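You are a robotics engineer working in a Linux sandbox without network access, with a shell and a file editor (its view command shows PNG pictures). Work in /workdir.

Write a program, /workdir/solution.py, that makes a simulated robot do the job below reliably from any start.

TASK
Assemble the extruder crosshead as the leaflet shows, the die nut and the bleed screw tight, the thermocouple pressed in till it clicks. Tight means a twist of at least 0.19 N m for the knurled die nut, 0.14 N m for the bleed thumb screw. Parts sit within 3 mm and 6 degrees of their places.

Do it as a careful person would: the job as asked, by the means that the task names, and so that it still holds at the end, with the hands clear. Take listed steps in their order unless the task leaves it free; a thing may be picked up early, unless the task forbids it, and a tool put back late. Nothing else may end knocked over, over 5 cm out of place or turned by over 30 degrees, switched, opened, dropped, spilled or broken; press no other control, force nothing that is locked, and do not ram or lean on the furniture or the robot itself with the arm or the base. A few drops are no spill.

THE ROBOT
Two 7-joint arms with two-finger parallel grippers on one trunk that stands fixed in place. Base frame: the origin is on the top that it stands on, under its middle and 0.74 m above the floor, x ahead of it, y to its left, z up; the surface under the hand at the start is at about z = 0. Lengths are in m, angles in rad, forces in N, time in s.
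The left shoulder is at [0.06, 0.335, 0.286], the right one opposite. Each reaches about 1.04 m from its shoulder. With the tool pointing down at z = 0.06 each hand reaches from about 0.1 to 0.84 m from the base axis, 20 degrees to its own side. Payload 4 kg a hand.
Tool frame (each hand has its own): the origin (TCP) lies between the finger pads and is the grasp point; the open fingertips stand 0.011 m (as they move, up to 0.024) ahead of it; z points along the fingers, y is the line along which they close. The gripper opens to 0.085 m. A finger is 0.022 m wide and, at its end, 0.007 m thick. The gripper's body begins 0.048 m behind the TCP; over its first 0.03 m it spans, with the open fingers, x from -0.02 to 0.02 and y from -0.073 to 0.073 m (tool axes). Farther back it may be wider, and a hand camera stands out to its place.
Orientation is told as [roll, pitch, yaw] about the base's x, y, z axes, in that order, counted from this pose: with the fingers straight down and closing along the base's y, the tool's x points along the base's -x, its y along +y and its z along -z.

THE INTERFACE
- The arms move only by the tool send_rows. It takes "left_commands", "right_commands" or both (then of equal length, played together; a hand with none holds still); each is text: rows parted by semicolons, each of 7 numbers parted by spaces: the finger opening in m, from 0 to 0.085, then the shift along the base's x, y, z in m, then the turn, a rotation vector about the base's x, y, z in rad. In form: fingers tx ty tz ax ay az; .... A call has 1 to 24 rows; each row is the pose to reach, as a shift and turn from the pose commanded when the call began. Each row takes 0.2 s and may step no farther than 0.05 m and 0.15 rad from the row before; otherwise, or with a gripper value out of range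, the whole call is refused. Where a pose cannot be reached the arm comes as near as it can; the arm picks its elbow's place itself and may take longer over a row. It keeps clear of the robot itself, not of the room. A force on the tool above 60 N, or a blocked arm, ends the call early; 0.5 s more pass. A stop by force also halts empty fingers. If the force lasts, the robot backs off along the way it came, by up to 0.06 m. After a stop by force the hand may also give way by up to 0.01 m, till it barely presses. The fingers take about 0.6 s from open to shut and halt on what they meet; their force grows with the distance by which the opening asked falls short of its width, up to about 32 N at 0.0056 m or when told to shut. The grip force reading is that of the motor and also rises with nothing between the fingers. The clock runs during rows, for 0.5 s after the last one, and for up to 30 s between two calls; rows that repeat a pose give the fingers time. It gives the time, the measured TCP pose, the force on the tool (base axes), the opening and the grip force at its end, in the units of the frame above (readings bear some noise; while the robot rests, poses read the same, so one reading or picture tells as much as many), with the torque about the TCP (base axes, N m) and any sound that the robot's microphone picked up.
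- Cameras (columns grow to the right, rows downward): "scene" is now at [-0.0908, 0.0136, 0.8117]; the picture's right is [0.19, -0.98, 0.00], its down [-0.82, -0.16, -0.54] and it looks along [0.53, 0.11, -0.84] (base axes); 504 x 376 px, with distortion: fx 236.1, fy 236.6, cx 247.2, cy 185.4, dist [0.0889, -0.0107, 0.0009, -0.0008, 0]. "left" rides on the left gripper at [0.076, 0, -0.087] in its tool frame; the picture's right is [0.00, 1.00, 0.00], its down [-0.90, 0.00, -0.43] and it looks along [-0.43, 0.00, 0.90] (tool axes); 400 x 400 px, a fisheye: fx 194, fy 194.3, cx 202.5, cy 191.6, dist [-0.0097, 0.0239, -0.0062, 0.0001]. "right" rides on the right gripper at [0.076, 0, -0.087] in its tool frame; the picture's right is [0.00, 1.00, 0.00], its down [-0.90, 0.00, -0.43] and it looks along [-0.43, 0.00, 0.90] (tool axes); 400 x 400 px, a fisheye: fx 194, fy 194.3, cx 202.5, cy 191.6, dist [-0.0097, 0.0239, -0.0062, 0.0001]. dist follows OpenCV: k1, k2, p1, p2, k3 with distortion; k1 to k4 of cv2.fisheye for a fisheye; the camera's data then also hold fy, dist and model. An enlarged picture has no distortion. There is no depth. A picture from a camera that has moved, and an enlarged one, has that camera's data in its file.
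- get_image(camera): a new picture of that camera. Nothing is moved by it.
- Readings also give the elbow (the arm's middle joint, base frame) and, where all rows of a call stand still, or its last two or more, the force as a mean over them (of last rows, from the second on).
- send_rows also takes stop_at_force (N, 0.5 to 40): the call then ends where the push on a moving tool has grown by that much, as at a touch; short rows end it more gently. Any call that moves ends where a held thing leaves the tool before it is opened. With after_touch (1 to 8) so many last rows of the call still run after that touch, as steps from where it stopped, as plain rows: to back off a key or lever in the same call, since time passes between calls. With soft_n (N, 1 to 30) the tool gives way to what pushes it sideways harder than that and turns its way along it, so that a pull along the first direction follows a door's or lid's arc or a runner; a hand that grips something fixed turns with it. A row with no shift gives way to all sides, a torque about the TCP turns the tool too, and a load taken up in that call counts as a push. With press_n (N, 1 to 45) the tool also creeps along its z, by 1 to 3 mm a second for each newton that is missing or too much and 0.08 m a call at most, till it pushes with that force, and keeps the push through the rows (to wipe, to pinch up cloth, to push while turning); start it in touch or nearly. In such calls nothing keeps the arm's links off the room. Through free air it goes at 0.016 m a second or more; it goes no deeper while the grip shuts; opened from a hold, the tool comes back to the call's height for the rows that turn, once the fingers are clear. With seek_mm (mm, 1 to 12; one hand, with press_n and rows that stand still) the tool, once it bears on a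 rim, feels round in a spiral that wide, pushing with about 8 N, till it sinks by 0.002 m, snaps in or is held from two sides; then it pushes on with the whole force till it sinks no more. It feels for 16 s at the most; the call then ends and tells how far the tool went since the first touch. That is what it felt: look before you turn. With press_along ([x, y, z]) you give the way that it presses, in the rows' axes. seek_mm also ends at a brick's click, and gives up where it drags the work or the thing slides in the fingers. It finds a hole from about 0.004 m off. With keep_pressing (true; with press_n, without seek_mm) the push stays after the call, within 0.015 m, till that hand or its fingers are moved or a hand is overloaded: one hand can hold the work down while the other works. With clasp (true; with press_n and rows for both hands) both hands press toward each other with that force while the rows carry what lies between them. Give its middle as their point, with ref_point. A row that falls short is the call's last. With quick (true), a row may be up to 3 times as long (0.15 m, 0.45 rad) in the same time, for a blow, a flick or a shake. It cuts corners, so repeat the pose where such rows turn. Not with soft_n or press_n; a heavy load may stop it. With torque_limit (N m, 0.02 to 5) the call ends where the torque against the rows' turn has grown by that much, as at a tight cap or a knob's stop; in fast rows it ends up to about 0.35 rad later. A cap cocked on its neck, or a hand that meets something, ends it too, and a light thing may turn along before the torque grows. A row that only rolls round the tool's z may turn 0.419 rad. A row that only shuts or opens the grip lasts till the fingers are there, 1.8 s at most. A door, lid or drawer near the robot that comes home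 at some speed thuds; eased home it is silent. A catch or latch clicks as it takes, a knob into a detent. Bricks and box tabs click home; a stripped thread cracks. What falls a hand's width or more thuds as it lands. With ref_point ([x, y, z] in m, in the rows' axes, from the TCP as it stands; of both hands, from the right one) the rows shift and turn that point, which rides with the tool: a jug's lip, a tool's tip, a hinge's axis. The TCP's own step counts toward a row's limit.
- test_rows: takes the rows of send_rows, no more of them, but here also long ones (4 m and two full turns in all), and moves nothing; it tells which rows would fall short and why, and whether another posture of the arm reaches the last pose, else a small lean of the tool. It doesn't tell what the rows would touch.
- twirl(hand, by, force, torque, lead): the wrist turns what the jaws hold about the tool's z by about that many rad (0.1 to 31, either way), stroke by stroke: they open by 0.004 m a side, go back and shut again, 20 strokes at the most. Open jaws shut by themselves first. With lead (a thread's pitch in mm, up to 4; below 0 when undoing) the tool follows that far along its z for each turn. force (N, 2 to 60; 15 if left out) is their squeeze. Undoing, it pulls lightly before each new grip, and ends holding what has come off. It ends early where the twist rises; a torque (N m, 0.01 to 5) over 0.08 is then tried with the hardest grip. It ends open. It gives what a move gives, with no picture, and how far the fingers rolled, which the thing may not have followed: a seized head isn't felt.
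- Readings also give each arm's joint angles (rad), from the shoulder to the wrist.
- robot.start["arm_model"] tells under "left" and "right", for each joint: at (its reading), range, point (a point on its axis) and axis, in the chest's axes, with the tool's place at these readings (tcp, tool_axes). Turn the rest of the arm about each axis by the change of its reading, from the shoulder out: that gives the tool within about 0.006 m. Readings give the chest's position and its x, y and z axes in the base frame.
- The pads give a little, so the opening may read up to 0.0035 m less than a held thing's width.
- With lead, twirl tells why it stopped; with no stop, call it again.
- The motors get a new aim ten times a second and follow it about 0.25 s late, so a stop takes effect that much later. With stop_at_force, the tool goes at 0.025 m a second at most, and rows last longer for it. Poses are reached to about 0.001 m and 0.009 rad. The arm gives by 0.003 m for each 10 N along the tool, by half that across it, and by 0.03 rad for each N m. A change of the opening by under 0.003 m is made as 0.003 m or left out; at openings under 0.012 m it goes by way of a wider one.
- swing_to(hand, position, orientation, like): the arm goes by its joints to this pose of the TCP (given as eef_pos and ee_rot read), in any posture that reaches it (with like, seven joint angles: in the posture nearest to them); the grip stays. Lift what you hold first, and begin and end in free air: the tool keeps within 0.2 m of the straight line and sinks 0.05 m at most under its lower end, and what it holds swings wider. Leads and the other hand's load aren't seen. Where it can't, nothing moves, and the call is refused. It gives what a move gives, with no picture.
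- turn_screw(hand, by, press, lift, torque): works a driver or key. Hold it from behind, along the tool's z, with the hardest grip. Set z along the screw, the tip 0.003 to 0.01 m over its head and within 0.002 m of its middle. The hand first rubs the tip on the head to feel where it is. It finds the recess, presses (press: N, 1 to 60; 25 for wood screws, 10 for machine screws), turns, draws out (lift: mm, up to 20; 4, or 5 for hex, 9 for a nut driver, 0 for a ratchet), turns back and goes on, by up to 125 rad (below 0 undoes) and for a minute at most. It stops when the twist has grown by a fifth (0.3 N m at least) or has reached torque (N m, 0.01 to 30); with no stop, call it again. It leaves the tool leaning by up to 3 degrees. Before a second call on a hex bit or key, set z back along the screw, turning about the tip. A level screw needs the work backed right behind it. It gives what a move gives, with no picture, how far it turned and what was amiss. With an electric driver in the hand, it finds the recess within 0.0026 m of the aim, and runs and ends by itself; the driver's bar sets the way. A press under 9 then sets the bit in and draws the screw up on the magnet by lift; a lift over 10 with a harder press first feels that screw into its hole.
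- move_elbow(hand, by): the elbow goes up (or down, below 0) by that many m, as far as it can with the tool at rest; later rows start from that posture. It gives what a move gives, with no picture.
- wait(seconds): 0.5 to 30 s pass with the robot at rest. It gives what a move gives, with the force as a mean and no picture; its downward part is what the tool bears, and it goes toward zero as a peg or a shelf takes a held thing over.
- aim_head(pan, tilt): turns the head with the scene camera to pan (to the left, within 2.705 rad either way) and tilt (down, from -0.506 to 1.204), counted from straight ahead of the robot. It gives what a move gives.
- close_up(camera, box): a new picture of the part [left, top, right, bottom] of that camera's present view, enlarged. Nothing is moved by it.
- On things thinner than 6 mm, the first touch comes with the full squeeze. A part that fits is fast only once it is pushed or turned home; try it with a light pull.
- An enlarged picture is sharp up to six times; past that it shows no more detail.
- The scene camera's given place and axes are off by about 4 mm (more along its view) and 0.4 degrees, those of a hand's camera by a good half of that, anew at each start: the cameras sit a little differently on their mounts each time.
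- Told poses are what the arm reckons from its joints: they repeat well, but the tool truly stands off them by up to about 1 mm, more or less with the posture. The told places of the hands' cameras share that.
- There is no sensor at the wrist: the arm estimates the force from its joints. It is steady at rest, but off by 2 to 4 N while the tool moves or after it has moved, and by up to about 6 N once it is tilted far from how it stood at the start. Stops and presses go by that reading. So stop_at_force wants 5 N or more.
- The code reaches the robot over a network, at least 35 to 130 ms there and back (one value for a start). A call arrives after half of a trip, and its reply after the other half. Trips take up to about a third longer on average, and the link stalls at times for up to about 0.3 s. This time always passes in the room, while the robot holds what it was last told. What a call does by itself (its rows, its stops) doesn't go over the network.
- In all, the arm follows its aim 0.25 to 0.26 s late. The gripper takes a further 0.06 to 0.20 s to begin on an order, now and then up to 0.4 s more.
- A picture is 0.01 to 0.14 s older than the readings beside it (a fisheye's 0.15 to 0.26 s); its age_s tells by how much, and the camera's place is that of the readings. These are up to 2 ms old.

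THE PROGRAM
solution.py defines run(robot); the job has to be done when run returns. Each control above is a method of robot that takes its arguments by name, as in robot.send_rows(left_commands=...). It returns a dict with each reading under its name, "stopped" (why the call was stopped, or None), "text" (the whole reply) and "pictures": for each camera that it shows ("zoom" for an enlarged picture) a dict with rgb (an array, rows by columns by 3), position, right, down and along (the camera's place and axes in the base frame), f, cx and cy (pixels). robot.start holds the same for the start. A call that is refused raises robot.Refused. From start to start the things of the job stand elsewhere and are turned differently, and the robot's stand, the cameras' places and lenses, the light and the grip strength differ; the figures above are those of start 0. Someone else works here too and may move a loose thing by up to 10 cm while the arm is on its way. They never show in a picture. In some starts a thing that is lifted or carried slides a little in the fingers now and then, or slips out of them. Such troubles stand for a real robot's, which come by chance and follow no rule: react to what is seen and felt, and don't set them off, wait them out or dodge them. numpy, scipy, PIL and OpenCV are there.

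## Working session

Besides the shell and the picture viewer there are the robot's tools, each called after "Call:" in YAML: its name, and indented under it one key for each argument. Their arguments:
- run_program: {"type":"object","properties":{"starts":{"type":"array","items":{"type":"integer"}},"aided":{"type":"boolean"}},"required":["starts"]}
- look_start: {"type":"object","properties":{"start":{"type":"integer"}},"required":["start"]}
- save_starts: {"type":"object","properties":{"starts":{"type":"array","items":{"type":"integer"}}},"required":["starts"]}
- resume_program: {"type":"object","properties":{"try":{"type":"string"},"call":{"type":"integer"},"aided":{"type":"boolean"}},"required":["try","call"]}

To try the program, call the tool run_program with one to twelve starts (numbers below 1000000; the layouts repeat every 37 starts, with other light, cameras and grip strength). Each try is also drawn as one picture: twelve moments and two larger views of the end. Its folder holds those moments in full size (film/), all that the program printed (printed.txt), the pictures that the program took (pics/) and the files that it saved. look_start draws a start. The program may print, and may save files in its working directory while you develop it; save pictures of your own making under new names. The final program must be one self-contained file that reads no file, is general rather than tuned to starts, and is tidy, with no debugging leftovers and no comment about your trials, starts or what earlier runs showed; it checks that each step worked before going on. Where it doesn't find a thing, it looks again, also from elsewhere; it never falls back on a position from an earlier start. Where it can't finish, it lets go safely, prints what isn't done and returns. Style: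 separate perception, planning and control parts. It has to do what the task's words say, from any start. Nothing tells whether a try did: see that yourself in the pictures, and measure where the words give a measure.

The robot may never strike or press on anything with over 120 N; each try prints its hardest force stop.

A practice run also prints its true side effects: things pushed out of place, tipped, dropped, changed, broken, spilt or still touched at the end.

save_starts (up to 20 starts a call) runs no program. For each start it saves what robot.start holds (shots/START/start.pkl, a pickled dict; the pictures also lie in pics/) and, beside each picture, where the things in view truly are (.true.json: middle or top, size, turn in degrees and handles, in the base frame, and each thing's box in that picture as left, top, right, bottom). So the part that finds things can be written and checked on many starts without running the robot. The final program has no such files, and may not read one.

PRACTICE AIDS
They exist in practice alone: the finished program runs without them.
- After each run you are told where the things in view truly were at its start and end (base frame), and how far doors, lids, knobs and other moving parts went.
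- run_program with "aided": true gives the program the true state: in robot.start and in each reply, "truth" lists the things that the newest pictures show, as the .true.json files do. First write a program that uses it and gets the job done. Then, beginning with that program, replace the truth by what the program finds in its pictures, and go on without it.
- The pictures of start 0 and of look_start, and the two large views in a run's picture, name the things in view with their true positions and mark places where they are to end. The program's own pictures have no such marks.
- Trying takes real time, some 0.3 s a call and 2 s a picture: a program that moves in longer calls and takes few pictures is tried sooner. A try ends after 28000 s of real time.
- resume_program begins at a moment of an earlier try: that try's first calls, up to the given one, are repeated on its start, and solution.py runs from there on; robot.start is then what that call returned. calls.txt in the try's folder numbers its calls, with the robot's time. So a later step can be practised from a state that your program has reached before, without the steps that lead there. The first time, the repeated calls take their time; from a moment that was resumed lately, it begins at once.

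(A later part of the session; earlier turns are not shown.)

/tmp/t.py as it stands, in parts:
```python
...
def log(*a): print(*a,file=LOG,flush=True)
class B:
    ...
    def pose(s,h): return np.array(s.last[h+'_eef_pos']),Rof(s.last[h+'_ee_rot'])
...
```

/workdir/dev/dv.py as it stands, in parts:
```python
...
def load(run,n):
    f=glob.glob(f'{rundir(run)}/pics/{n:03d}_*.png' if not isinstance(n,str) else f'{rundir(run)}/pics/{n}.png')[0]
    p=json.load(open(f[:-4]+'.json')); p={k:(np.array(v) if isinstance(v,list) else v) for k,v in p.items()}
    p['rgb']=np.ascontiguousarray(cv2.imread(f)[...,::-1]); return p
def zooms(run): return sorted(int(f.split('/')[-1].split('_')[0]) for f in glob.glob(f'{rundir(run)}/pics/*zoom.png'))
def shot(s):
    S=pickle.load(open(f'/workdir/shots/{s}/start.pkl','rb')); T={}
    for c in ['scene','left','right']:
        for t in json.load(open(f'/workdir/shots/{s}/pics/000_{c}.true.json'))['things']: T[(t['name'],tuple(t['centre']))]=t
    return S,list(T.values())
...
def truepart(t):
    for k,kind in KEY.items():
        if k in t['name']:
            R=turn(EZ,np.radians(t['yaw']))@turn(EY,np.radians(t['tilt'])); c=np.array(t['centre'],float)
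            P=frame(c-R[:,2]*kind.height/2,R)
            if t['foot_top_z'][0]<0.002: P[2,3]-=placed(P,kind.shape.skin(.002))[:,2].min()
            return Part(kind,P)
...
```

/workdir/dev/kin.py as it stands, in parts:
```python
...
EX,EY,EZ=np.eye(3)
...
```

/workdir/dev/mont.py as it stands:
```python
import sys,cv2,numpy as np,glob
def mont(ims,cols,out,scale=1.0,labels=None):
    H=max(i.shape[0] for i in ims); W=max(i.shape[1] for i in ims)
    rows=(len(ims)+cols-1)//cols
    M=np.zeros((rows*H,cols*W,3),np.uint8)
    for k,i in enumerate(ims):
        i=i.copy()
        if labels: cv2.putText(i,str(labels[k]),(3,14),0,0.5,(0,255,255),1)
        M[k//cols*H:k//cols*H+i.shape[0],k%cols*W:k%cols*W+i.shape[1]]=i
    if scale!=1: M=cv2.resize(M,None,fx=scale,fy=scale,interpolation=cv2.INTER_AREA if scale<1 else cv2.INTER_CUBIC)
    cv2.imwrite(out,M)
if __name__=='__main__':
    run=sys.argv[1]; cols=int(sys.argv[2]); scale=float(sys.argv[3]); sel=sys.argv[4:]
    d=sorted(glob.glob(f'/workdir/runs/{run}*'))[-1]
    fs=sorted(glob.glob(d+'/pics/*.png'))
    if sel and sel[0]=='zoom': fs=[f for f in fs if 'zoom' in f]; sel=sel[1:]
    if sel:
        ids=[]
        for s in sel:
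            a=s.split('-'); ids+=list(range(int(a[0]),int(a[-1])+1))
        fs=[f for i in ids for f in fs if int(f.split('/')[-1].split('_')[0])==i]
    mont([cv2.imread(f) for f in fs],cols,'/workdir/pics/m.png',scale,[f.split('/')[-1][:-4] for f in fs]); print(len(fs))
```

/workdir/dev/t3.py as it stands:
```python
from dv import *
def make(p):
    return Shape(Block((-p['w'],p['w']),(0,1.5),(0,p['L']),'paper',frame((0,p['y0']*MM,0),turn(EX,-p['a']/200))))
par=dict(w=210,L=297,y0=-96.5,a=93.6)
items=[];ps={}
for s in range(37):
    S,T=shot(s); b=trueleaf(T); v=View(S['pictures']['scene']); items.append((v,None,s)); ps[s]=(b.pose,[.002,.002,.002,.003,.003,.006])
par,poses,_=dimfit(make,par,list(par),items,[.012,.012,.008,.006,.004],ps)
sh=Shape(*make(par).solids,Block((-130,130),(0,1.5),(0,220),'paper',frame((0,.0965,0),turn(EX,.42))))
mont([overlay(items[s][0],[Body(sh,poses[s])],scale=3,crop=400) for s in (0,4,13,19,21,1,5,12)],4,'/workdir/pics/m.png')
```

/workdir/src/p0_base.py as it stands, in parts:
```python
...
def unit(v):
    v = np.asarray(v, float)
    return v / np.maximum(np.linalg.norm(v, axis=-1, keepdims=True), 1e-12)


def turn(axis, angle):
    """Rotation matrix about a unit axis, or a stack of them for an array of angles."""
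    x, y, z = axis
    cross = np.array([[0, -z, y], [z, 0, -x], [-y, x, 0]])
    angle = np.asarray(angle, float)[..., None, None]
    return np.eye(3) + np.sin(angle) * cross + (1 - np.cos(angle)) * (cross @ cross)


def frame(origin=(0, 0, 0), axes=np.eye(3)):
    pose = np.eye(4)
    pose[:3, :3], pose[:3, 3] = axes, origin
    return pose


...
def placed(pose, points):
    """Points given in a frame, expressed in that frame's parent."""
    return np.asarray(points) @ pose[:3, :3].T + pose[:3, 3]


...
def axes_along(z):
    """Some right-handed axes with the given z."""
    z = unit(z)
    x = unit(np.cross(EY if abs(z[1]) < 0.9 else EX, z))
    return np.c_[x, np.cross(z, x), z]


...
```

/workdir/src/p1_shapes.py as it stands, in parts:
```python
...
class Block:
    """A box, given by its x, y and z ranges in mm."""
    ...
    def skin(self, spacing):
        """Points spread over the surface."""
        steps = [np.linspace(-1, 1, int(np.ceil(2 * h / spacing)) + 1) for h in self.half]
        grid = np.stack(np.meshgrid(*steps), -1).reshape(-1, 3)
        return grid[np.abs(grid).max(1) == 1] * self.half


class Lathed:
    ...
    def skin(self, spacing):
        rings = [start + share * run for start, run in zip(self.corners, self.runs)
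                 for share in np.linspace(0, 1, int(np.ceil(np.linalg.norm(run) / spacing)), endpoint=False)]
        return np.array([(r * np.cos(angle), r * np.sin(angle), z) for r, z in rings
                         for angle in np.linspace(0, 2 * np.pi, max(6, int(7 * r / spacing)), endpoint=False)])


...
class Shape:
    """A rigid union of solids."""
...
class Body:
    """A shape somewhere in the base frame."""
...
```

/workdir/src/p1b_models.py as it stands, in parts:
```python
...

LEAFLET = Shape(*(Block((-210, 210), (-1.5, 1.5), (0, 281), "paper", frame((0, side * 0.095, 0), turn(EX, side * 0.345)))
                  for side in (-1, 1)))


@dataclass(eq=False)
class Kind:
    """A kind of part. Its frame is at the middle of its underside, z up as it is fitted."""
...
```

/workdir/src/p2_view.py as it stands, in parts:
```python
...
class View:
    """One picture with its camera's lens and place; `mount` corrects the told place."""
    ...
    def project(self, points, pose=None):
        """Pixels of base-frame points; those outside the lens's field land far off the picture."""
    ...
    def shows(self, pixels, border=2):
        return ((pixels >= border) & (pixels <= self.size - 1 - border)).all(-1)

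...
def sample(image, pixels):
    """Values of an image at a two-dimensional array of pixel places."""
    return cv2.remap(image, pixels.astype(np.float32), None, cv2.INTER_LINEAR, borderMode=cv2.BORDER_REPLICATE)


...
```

View /workdir/pics/m.png

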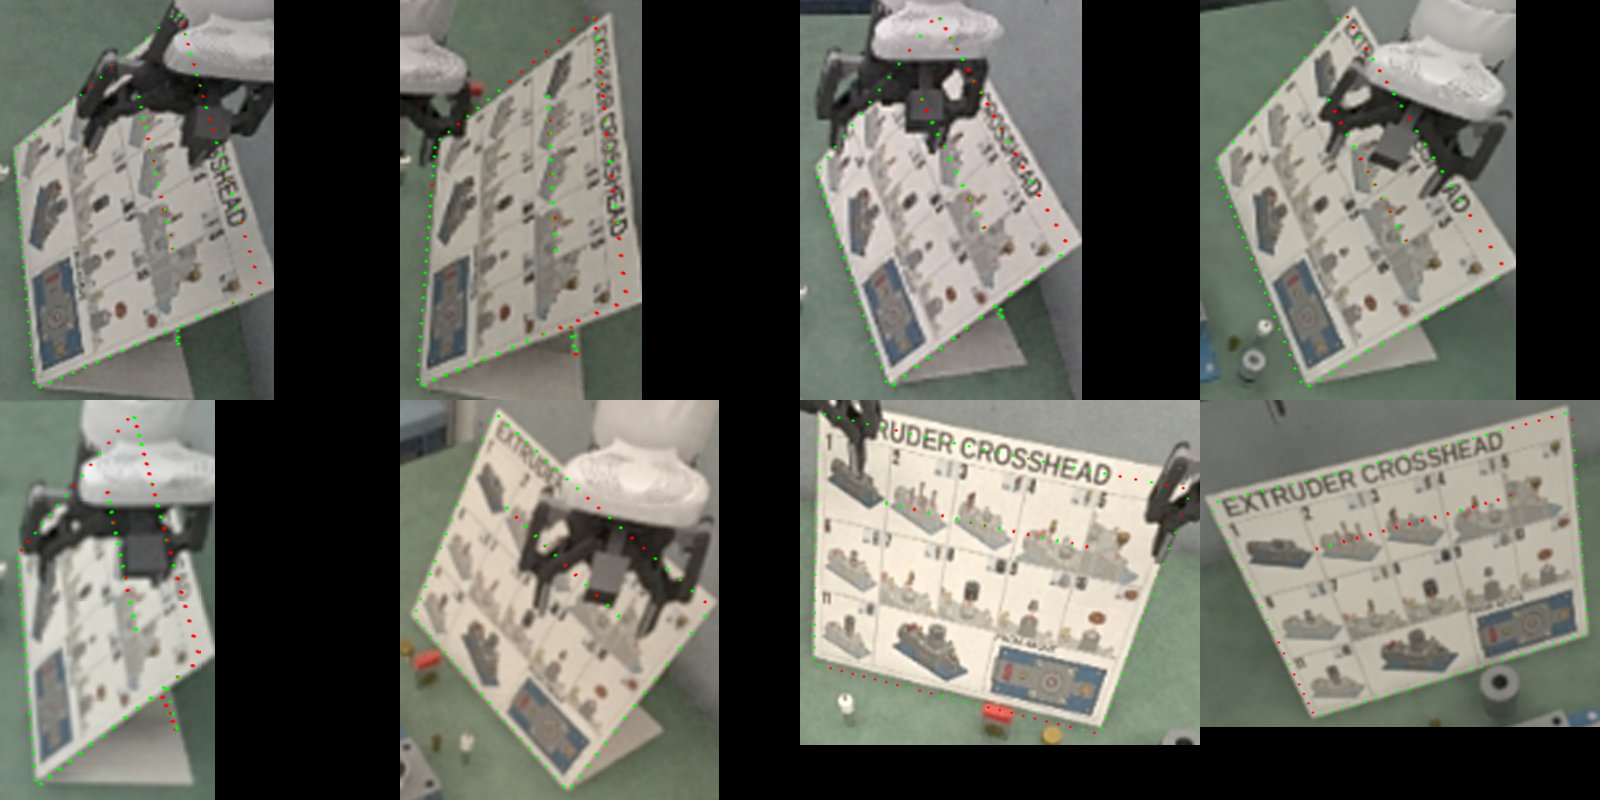

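```bash
cd /workdir/dev; sed -i 's/L=297,y0=-96.5,a=93.6/L=322,y0=-95,a=120/; s/\[.012,.012,.008,.006,.004\]/[.02,.02,.012,.012,.008,.006,.004]/; s/^sh=.*/sh=Shape(*make(par).solids,Block((-170,170),(-90,50),(0,2),"paper"))/' t3.py; python3 t3.py
```

```text
rms px 0.7062488825347659 w=211.70(0.41) L=320.98(0.62) y0=-96.49(0.58) a=114.11(1.08)
```

View /workdir/pics/m.png

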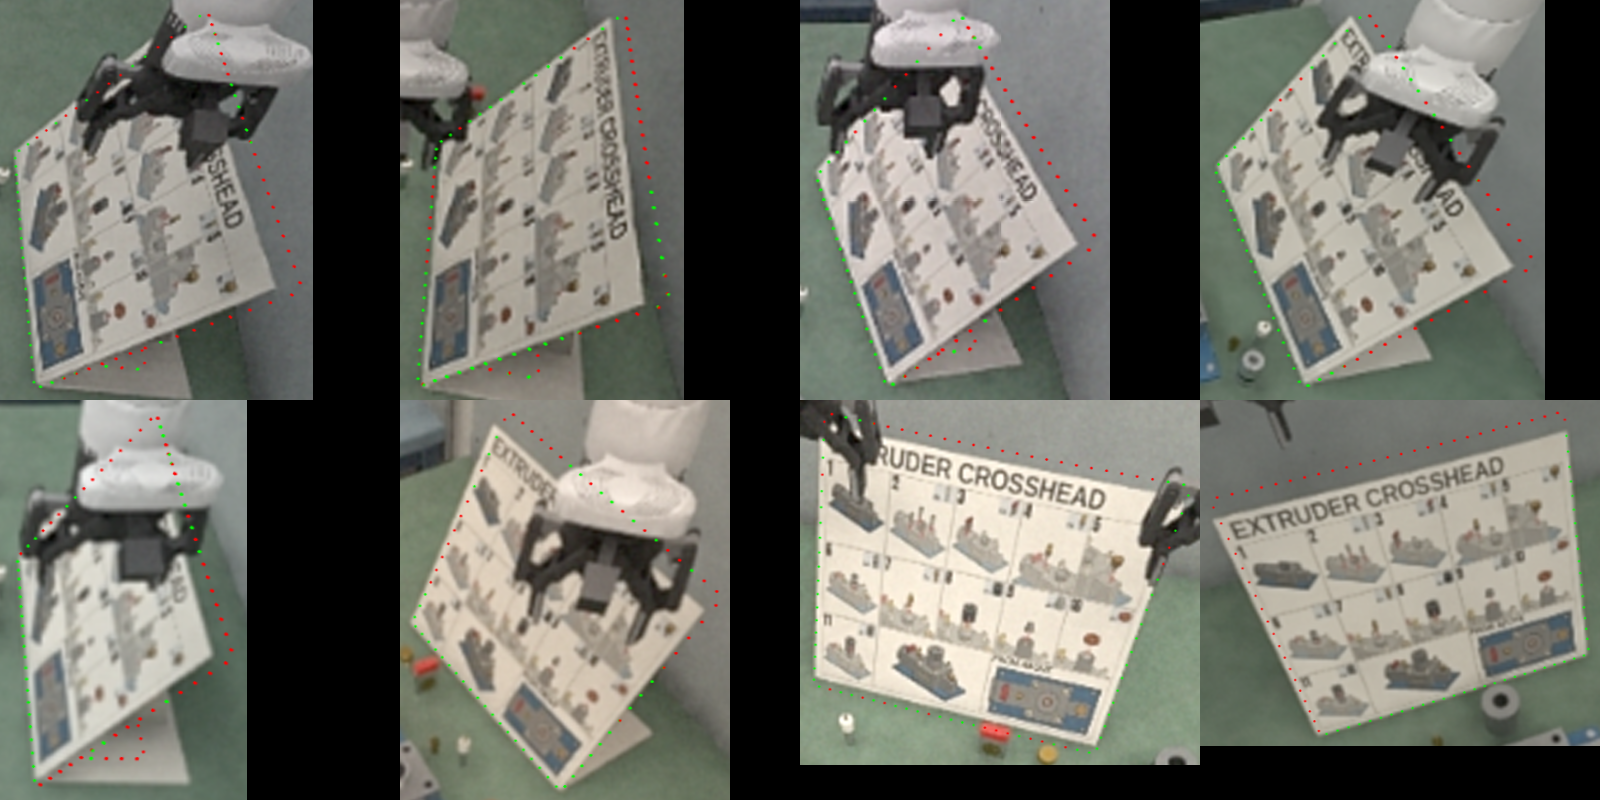

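```bash
cd /workdir/dev; sed -i 's/L=322,y0=-95,a=120/L=305,y0=-96,a=104.7/; s/\[.02,.02,.012,.012,.008,.006,.004\]/[.008,.008,.006,.006,.004]/; s/(-170,170),(-90,50)/(-210,210),(-90,96)/; s/(0,4,13,19,21,1,5,12)/(0,13,19,12)/' t3.py; python3 t3.py
```

```text
rms px 0.3815788619904415 w=210.54(0.35) L=303.98(0.45) y0=-96.36(0.56) a=102.05(0.83)
```

View /workdir/pics/m.png

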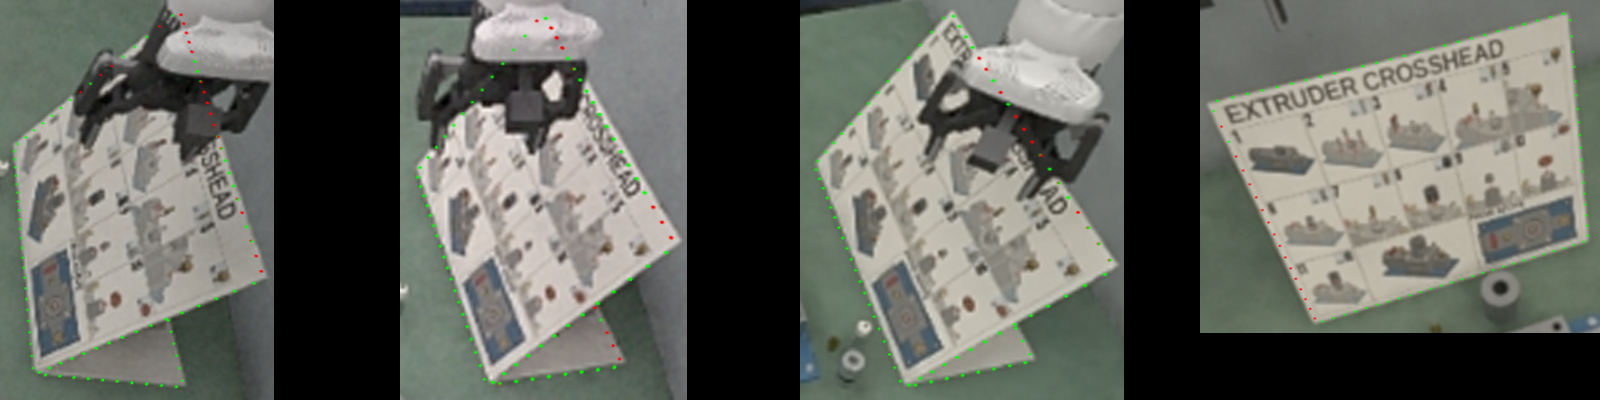

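```bash
cd /workdir; python3 - <<'E'
import re
s=open('src/p1b_models.py').read()
a=s.index('LEAFLET = '); b=s.index('@dataclass(eq=False)\nclass Kind')
s=s[:a]+'''LEAFLET = Shape(
    Block((-210.5, 210.5), (0, 1.5), (0, 305), "paper", frame((0, -0.096, 0), turn(EX, -0.52))),
    Block((-210.5, 210.5), (-94, 96), (0, 2), "paper"))


'''+s[b:]
open('src/p1b_models.py','w').write(s)
E
cd dev; python3 -c "
from dv import *
z=zooms('008_start5'); print(z)
ims=[load(r,zooms(r)[-1])['rgb'][...,::-1] for r in ('008_start5','008_start42')]
for s in (12,20,8):
    S,T=shot(s); 
    for c in ('left','right'): ims.append(S['pictures'][c]['rgb'][...,::-1])
    print([(t['name'],t['centre']) for t in T if np.hypot(*t['centre'][:2])<0.13])
mont([(255*(i/255.)**.6).astype(np.uint8) for i in ims],4,'/workdir/pics/m.png')
print(S['arm_model']['left'])
"
```

```text
[5, 6, 7, 11, 12, 13, 17, 18, 19, 23, 24, 25, 28, 29, 30, 34, 38, 41, 56, 60, 63, 67, 69]
[('cartridge heater', [0.033, -0.085, 0.033]), ('bleed thumb screw', [0.085, -0.018, 0.016])]
[('cartridge heater', [0.044, 0.065, 0.033]), ('yellow thermocouple', [0.107, 0.022, 0.008])]
[('guide tip', [0.078, 0.009, 0.02])]
{'at': [0.43337, 0.19879, -0.30072, 1.42681, 0.05917, 1.5228, 2.41239], 'range': [[-3.05433, 3.05433], [-2.19911, 2.19911], [-3.05433, 3.05433], [0.03491, 2.53073], [-3.05433, 3.05433], [-2.04204, 2.04204], [-3.05433, 3.05433]], 'point': [[0.06, 0.33, -0.1283], [0.0623, 0.3349, 0.0], [0.1026, 0.3232, 0.2063], [0.1361, 0.301, 0.4129], [0.2868, 0.1572, 0.4037], [0.3655, 0.0865, 0.3988], [0.3657, 0.0862, 0.2314]], 'axis': [[0.0, 0.0, -1.0], [0.42, 0.9075, 0.0], [0.1792, -0.0829, 0.9803], [0.6646, 0.7449, -0.0585], [0.7436, -0.667, -0.0459], [0.6678, 0.7444, 0.0007], [0.0019, -0.0008, -1.0]], 'slides': [False, False, False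, False, False, False, False], 'tcp': [0.366, 0.0861, 0.0893], 'tool_axes': [[-1.0, 0.0021, -0.002], [0.0021, 1.0, -0.0008], [0.0019, -0.0008, -1.0]]}
```

View /workdir/pics/m.png

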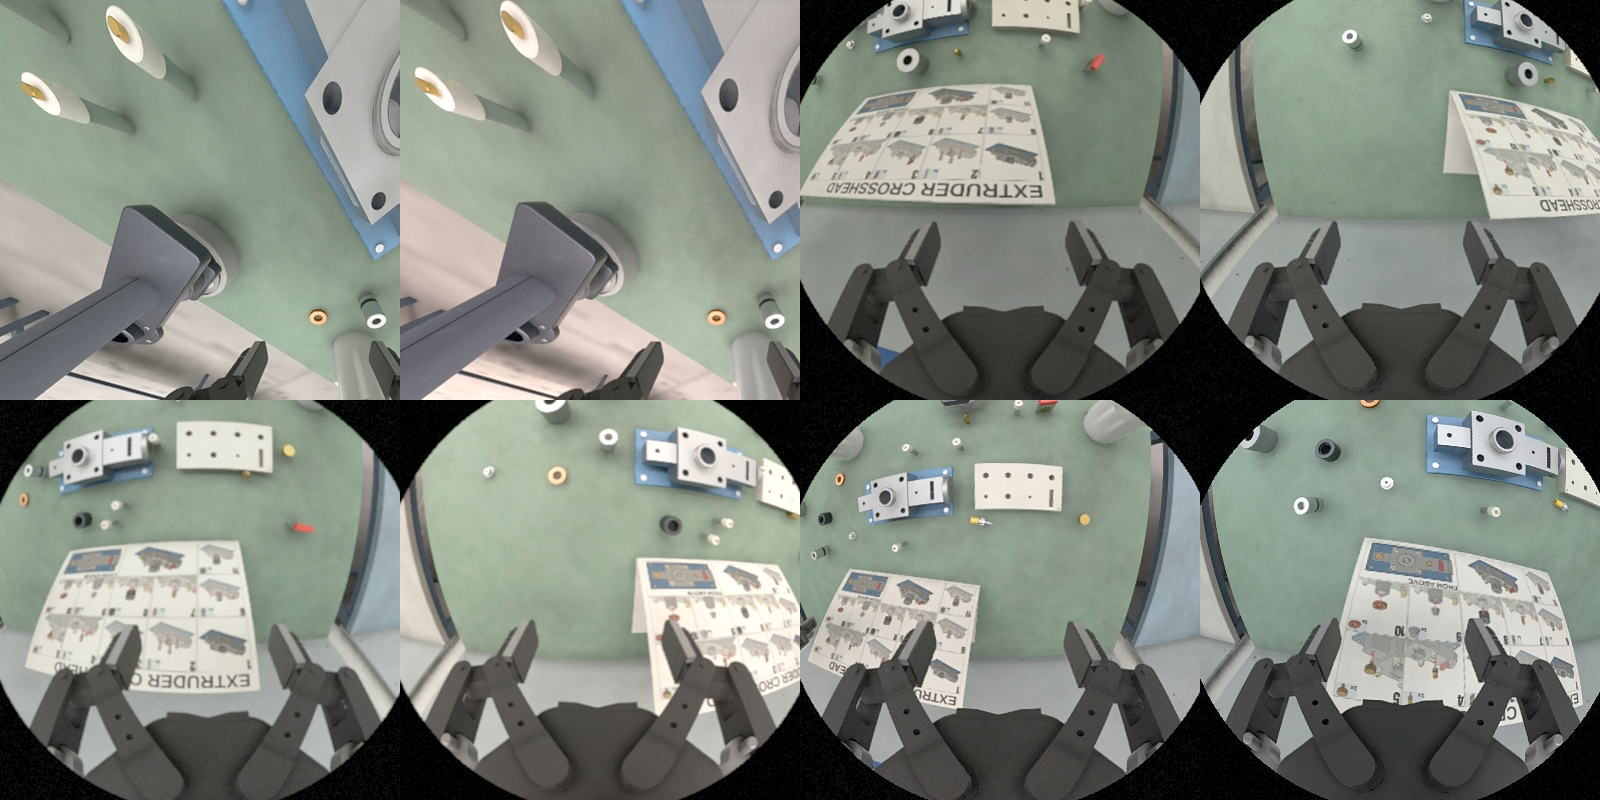

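```bash
cd /workdir; cat > src/p1c_robot.py <<'E'


# ======================================================================================
# Models: the robot (sizes in mm)
# ======================================================================================

FINGERS_DOWN = np.diag([-1.0, 1.0, -1.0])
HAND_CAMERA = frame((0.076, 0, -0.087), np.c_[EY, (-0.902, 0, -0.432), (-0.432, 0, 0.902)])
PAD_LENGTH, PAD_WIDTH, WIDEST = 37.5 * MM, 22 * MM, 85 * MM

TRUNK = Body(Shape(
    rod(50, 0, 42),
    Block((-45, 40), (-34, 34), (42, 90)),
    Block((-45, 72), (-33, 33), (88, 104)),
    Block((-22, 22), (-22, 22), (0, 660), pose=frame((0, 0, 0.1), turn(EY, -0.17))),
    Block((-170, -50), (-60, 60), (740, 790))), np.eye(4))


def tip_reach(width):
    """How far the fingertips stand ahead of the TCP at an opening."""
    return np.sqrt((57 * MM) ** 2 - (width / 2 - 5.2 * MM) ** 2) - 32.7 * MM


@lru_cache(maxsize=None)
def hand_shape(opening_mm):
    """The gripper with its camera, in the tool frame."""
    half, tip = opening_mm / 2, tip_reach(opening_mm * MM) / MM
    link = np.array([0, 54 - half - 16, -80 - tip + 44])
    lean = frame(np.array([0, half + 16, tip - 44]) * MM, turn(EX, np.arctan2(-link[1], link[2])))
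    fingers = [solid for side in (frame(), frame(axes=turn(EZ, np.pi))) for solid in (
        Block((-11, 11), (half, half + 6.5), (tip - 37.5, tip), pose=side),
        Block((-11, 11), (half + 6.5, half + 14), (tip - 44, tip - 6), pose=side),
        Block((-18, 18), (-14, 14), (-2, np.linalg.norm(link) + 12), pose=side @ lean))]
    return Shape(*fingers, Block((-20, 20), (-42, 42), (-100, -48)), rod(38, -200, -100),
                 Block((-56, -30), (-17, 17), (-122, -84)), Block((36, 100), (-14, 14), (-120, -90)),
                 Block((0, 80), (-45, 45), (-175, -133)))


@lru_cache(maxsize=None)
def hand_points(opening_mm):
    """Points on the gripper's surface, closest together on the fingers."""
    return np.vstack([placed(solid.pose, solid.skin(8 * MM if k in (0, 1, 3, 4) else 19 * MM))
                      for k, solid in enumerate(hand_shape(opening_mm).solids)])


class Arm:
    """The kinematics of one arm, and its links as chains of balls."""
    # Each ball: the two points of the chain that it lies between, how far along, and its radius.
    BALLS = ([(1, 3, share, 0.058) for share in (0.15, 0.3, 0.45, 0.6, 0.75, 0.88)] + [(3, 5, 0, 0.072)]
             + [(3, 5, share, 0.05) for share in (0.2, 0.4, 0.6, 0.8)] + [(5, 7, 0, 0.06), (5, 7, 0.17, 0.05),
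                                                                           (5, 7, 0.33, 0.042)])
    RADII = np.array([ball[3] for ball in BALLS])
    SWIVELS = np.radians([0, -20, 20, -40, 40, -60, 60, -80, 80])

    def __init__(self, model, chest):
        self.low, self.high = np.array(model["range"]).T
        points = np.array([*model["point"], model["tcp"]]) + chest
        axes, tool = np.array(model["axis"]), np.array(model["tool_axes"]).T
        for j in range(6, -1, -1):
            back = turn(unit(axes[j]), -model["at"][j])
            points[j + 1:] = points[j] + (points[j + 1:] - points[j]) @ back.T
            axes[j + 1:], tool = axes[j + 1:] @ back.T, back @ tool
        self.points, self.axes, self.tool = points, np.round(axes), tool
        self.shoulder = np.array([*points[0, :2], points[1, 2]])
        self.upper, self.fore, self.hand = np.diff(points[[1, 3, 5, 7], 2])
        self.column = Body(Shape(rod(48, 0, 160), rod(64, 160, 345)), frame(self.shoulder * (1, 1, 0)))

    def forward(self, joints):
        """For each posture: the joints' places followed by the TCP's, the tool's axes, the joints' axes."""
        joints = np.atleast_2d(joints)
        rotation = np.tile(np.eye(3), (len(joints), 1, 1))
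        chain, axes = np.tile(self.points, (len(joints), 1, 1)), np.empty((len(joints), 7, 3))
        for j in range(7):
            axes[:, j] = rotation @ self.axes[j]
            rotation = rotation @ turn(self.axes[j], joints[:, j])
            chain[:, j + 1] = chain[:, j] + rotation @ (self.points[j + 1] - self.points[j])
        return chain, rotation @ self.tool, axes

    def tool_pose(self, joints):
        chain, rotation, _ = self.forward(joints)
        return frame(chain[0, 7], rotation[0])

    def balls(self, chain):
        return np.stack([chain[:, a] + share * (chain[:, b] - chain[:, a]) for a, b, share, _ in self.BALLS], 1)

    def bodies(self, joints, opening):
        """The whole arm as an obstacle."""
        chain, rotation, _ = self.forward(joints)
        ends = (self.shoulder, chain[0, 3], chain[0, 5], chain[0, 5] + 0.12 * rotation[0, :, 2])
        links = [rod(radius, -50, np.linalg.norm(b - a) / MM + over, at=a / MM, axes=axes_along(b - a))
                 for a, b, radius, over in zip(ends, ends[1:], (60, 56, 48), (55, 45, 0))]
        return [self.column, Body(Shape(*links), np.eye(4)),
                Body(hand_shape(round(opening / MM)), frame(chain[0, 7], rotation[0]))]

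    def follow(self, joints, pose, steps=5):
        """The postures that the given ones slide into to reach a pose, and whether each got there."""
        joints = np.array(np.atleast_2d(joints), float)
        for _ in range(steps):
            chain, rotation, axes = self.forward(joints)
            error = np.c_[pose[:3, 3] - chain[:, 7],
                          Rotation.from_matrix(pose[:3, :3] @ rotation.transpose(0, 2, 1)).as_rotvec()]
            slopes = np.concatenate([np.cross(axes, chain[:, 7:] - chain[:, :7]), axes], 2)
            damped = slopes.transpose(0, 2, 1) @ slopes + 1e-5 * np.eye(6)
            step = (slopes @ np.linalg.solve(damped, error[..., None]))[..., 0]
            joints += step / np.maximum(1, np.abs(step).max(1) / 0.4)[:, None]
        return joints, (np.linalg.norm(error, axis=1) < 0.002) & self.comfortable(joints)

    def comfortable(self, joints):
        """Whether each posture keeps off the joints' limits and off a straight elbow."""
        return ((joints > self.low + 0.09) & (joints < self.high - 0.09)).all(-1) & (joints[..., 3] > 0.3)

    def postures(self, pose):
        """Postures that nearly reach a pose, for several swivels of the elbow from its highest place."""
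        span = pose[:3, 3] - self.hand * pose[:3, 2] - self.shoulder
        cosine = (span @ span - self.upper ** 2 - self.fore ** 2) / (2 * self.upper * self.fore)
        if abs(cosine) > 1:
            return np.empty((0, 7))
        bend, span = np.arccos(cosine), unit(span)
        up = unit(EZ - span * span[2])
        out = np.cos(self.SWIVELS)[:, None] * up + np.sin(self.SWIVELS)[:, None] * np.cross(span, up)
        lift = np.arctan2(self.fore * np.sin(bend), self.upper + self.fore * cosine)
        z, y = np.cos(lift) * span + np.sin(lift) * out, np.cross(out, span)
        upper = np.stack([np.cross(y, z), y, z], 2)
        wrist = (upper @ turn(EY, bend)).transpose(0, 2, 1) @ pose[:3, :3] @ self.tool.T

        def euler(m, s):
            return np.c_[np.arctan2(s * m[:, 1, 2], s * m[:, 0, 2]), s * np.arccos(np.clip(m[:, 2, 2], -1, 1)),
                         np.arctan2(s * m[:, 2, 1], -s * m[:, 2, 0])]

        joints = np.vstack([np.c_[euler(upper, s), np.full(len(upper), bend), euler(wrist, t)]
                            for s in (1, -1) for t in (1, -1)]) * self.axes.sum(1)
        return joints[self.comfortable(joints)]
E
cd dev; cat > t4.py <<'E'
from dv import *
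def dots(v,pts,im,k,col):
    for p in v.project(pts):
        if abs(p).max()<2000: cv2.circle(im,(int(p[0]*k),int(p[1]*k)),1,col,-1)
def silh(v,bodies,k=2):
    im=(255*(v.rgb[...,::-1]/255.)**.6).astype(np.uint8); im=cv2.resize(im,None,fx=k,fy=k,interpolation=cv2.INTER_CUBIC)
    for b in bodies:
        for s in b.shape.solids:
            p=v.project(placed(b.pose@s.pose,s.skin(.01))); p=p[np.abs(p-200).max(1)<900]
            if len(p)>3: cv2.polylines(im,[cv2.convexHull((p*k).astype(np.int32))],True,(0,0,255),1)
    return im
if __name__=='__main__':
    ims=[]
    ims.append(silh(View(load('008_start5',69)),[TRUNK]))
    for s in (12,7):
        S,T=shot(s); B=[TRUNK]
        for h in HANDS: B+=Arm(S['arm_model'][h],np.array(S['chest position'])).bodies(np.array(S[h+'_joint angles']),.085)
        ims.append(silh(View(S['pictures']['scene']),B))
    ims.append(silh(View(S['pictures']['left']),B[3:4]))
    mont(ims,2,'/workdir/pics/m.png',0.8); print(len(hand_points(30)))
E
python3 t4.py
```

```text
670
```

View /workdir/pics/m.png

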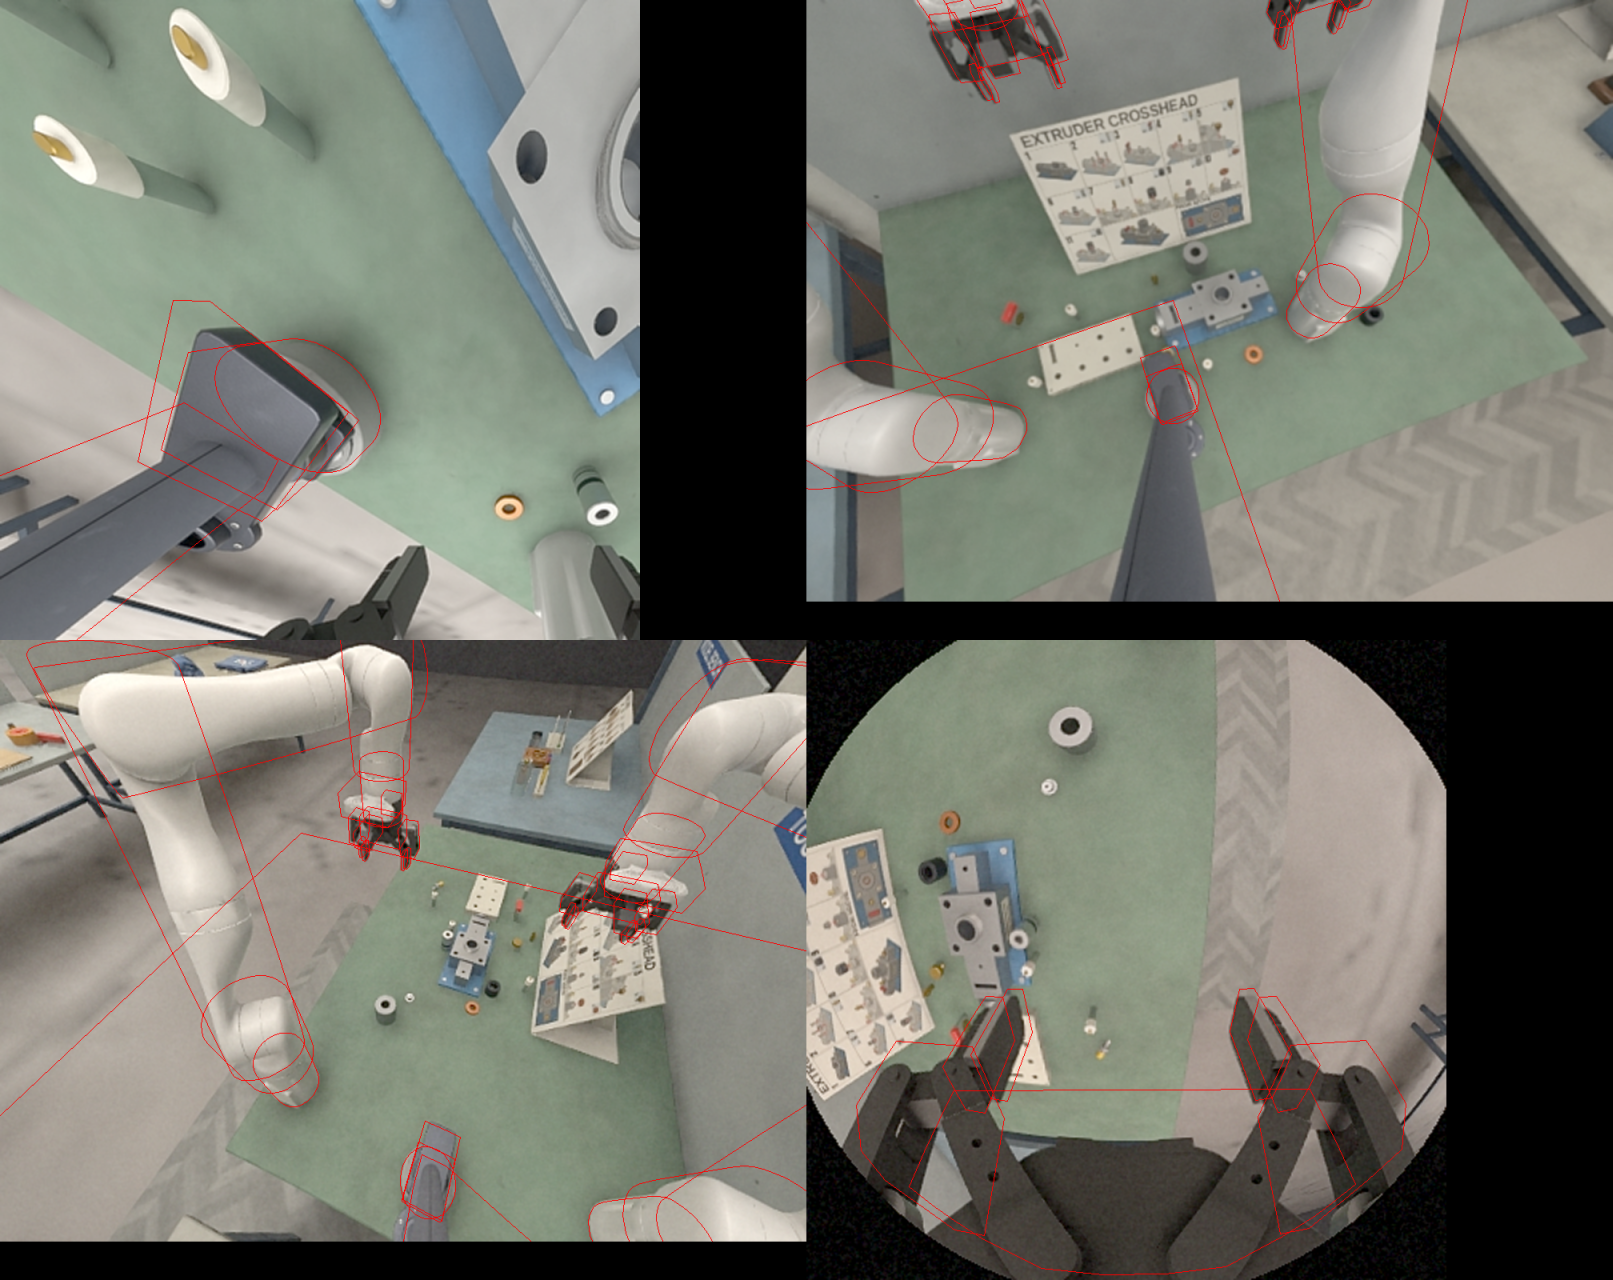

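```bash
cd /workdir/dev; cat > t5.py <<'E'
from dv import *
def feat(rgb):
    c=np.log(np.asarray(rgb,np.float32)+10); return np.stack([c.mean(-1),c[...,0]-c[...,1],c[...,2]-c[...,1]],-1)
out=[]
for s in range(37):
    S,T=shot(s); P=[truepart(t) for t in T if t['name']!='leaflet']
    pts=np.array([p.middle*[1,1,0]+[dx,dy,0] for p in P for dx in(-.04,0,.04) for dy in (-.04,0,.04)])
    for c in ('scene','left','right'):
        v=View(S['pictures'][c]); u=v.project(pts); u=u[v.shows(u)]
        if len(u)<25: continue
        f=feat(sample(v.smooth,u[None])[0]); m=np.median(f,0); out.append([s,c=='scene',*m,*(np.percentile(f,[25,75],axis=0)-m).ravel()])
o=np.array(out)
for k in (0,1): print(np.percentile(o[o[:,1]==k][:,2:],[0,10,50,90,100],axis=0).round(2))
E
python3 t5.py
```

```text
[[ 4.38 -0.21 -0.27 -0.27 -0.02 -0.02  0.03  0.01  0.  ]
 [ 4.54 -0.19 -0.22 -0.19 -0.02 -0.01  0.05  0.01  0.01]
 [ 4.68 -0.15 -0.19 -0.09 -0.01 -0.01  0.07  0.03  0.02]
 [ 4.82 -0.11 -0.14 -0.06 -0.01 -0.01  0.11  0.13  0.08]
 [ 4.94 -0.06 -0.09 -0.05 -0.01 -0.    0.35  0.16  0.09]]
[[ 4.25 -0.21 -0.23 -0.13 -0.03 -0.02  0.04  0.02  0.01]
 [ 4.36 -0.18 -0.23 -0.11 -0.02 -0.01  0.05  0.03  0.01]
 [ 4.47 -0.14 -0.19 -0.08 -0.01 -0.01  0.07  0.05  0.03]
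 [ 4.63 -0.1  -0.14 -0.06 -0.01 -0.01  0.15  0.13  0.07]
 [ 4.77 -0.07 -0.12 -0.04 -0.01 -0.01  0.33  0.15  0.14]]
```

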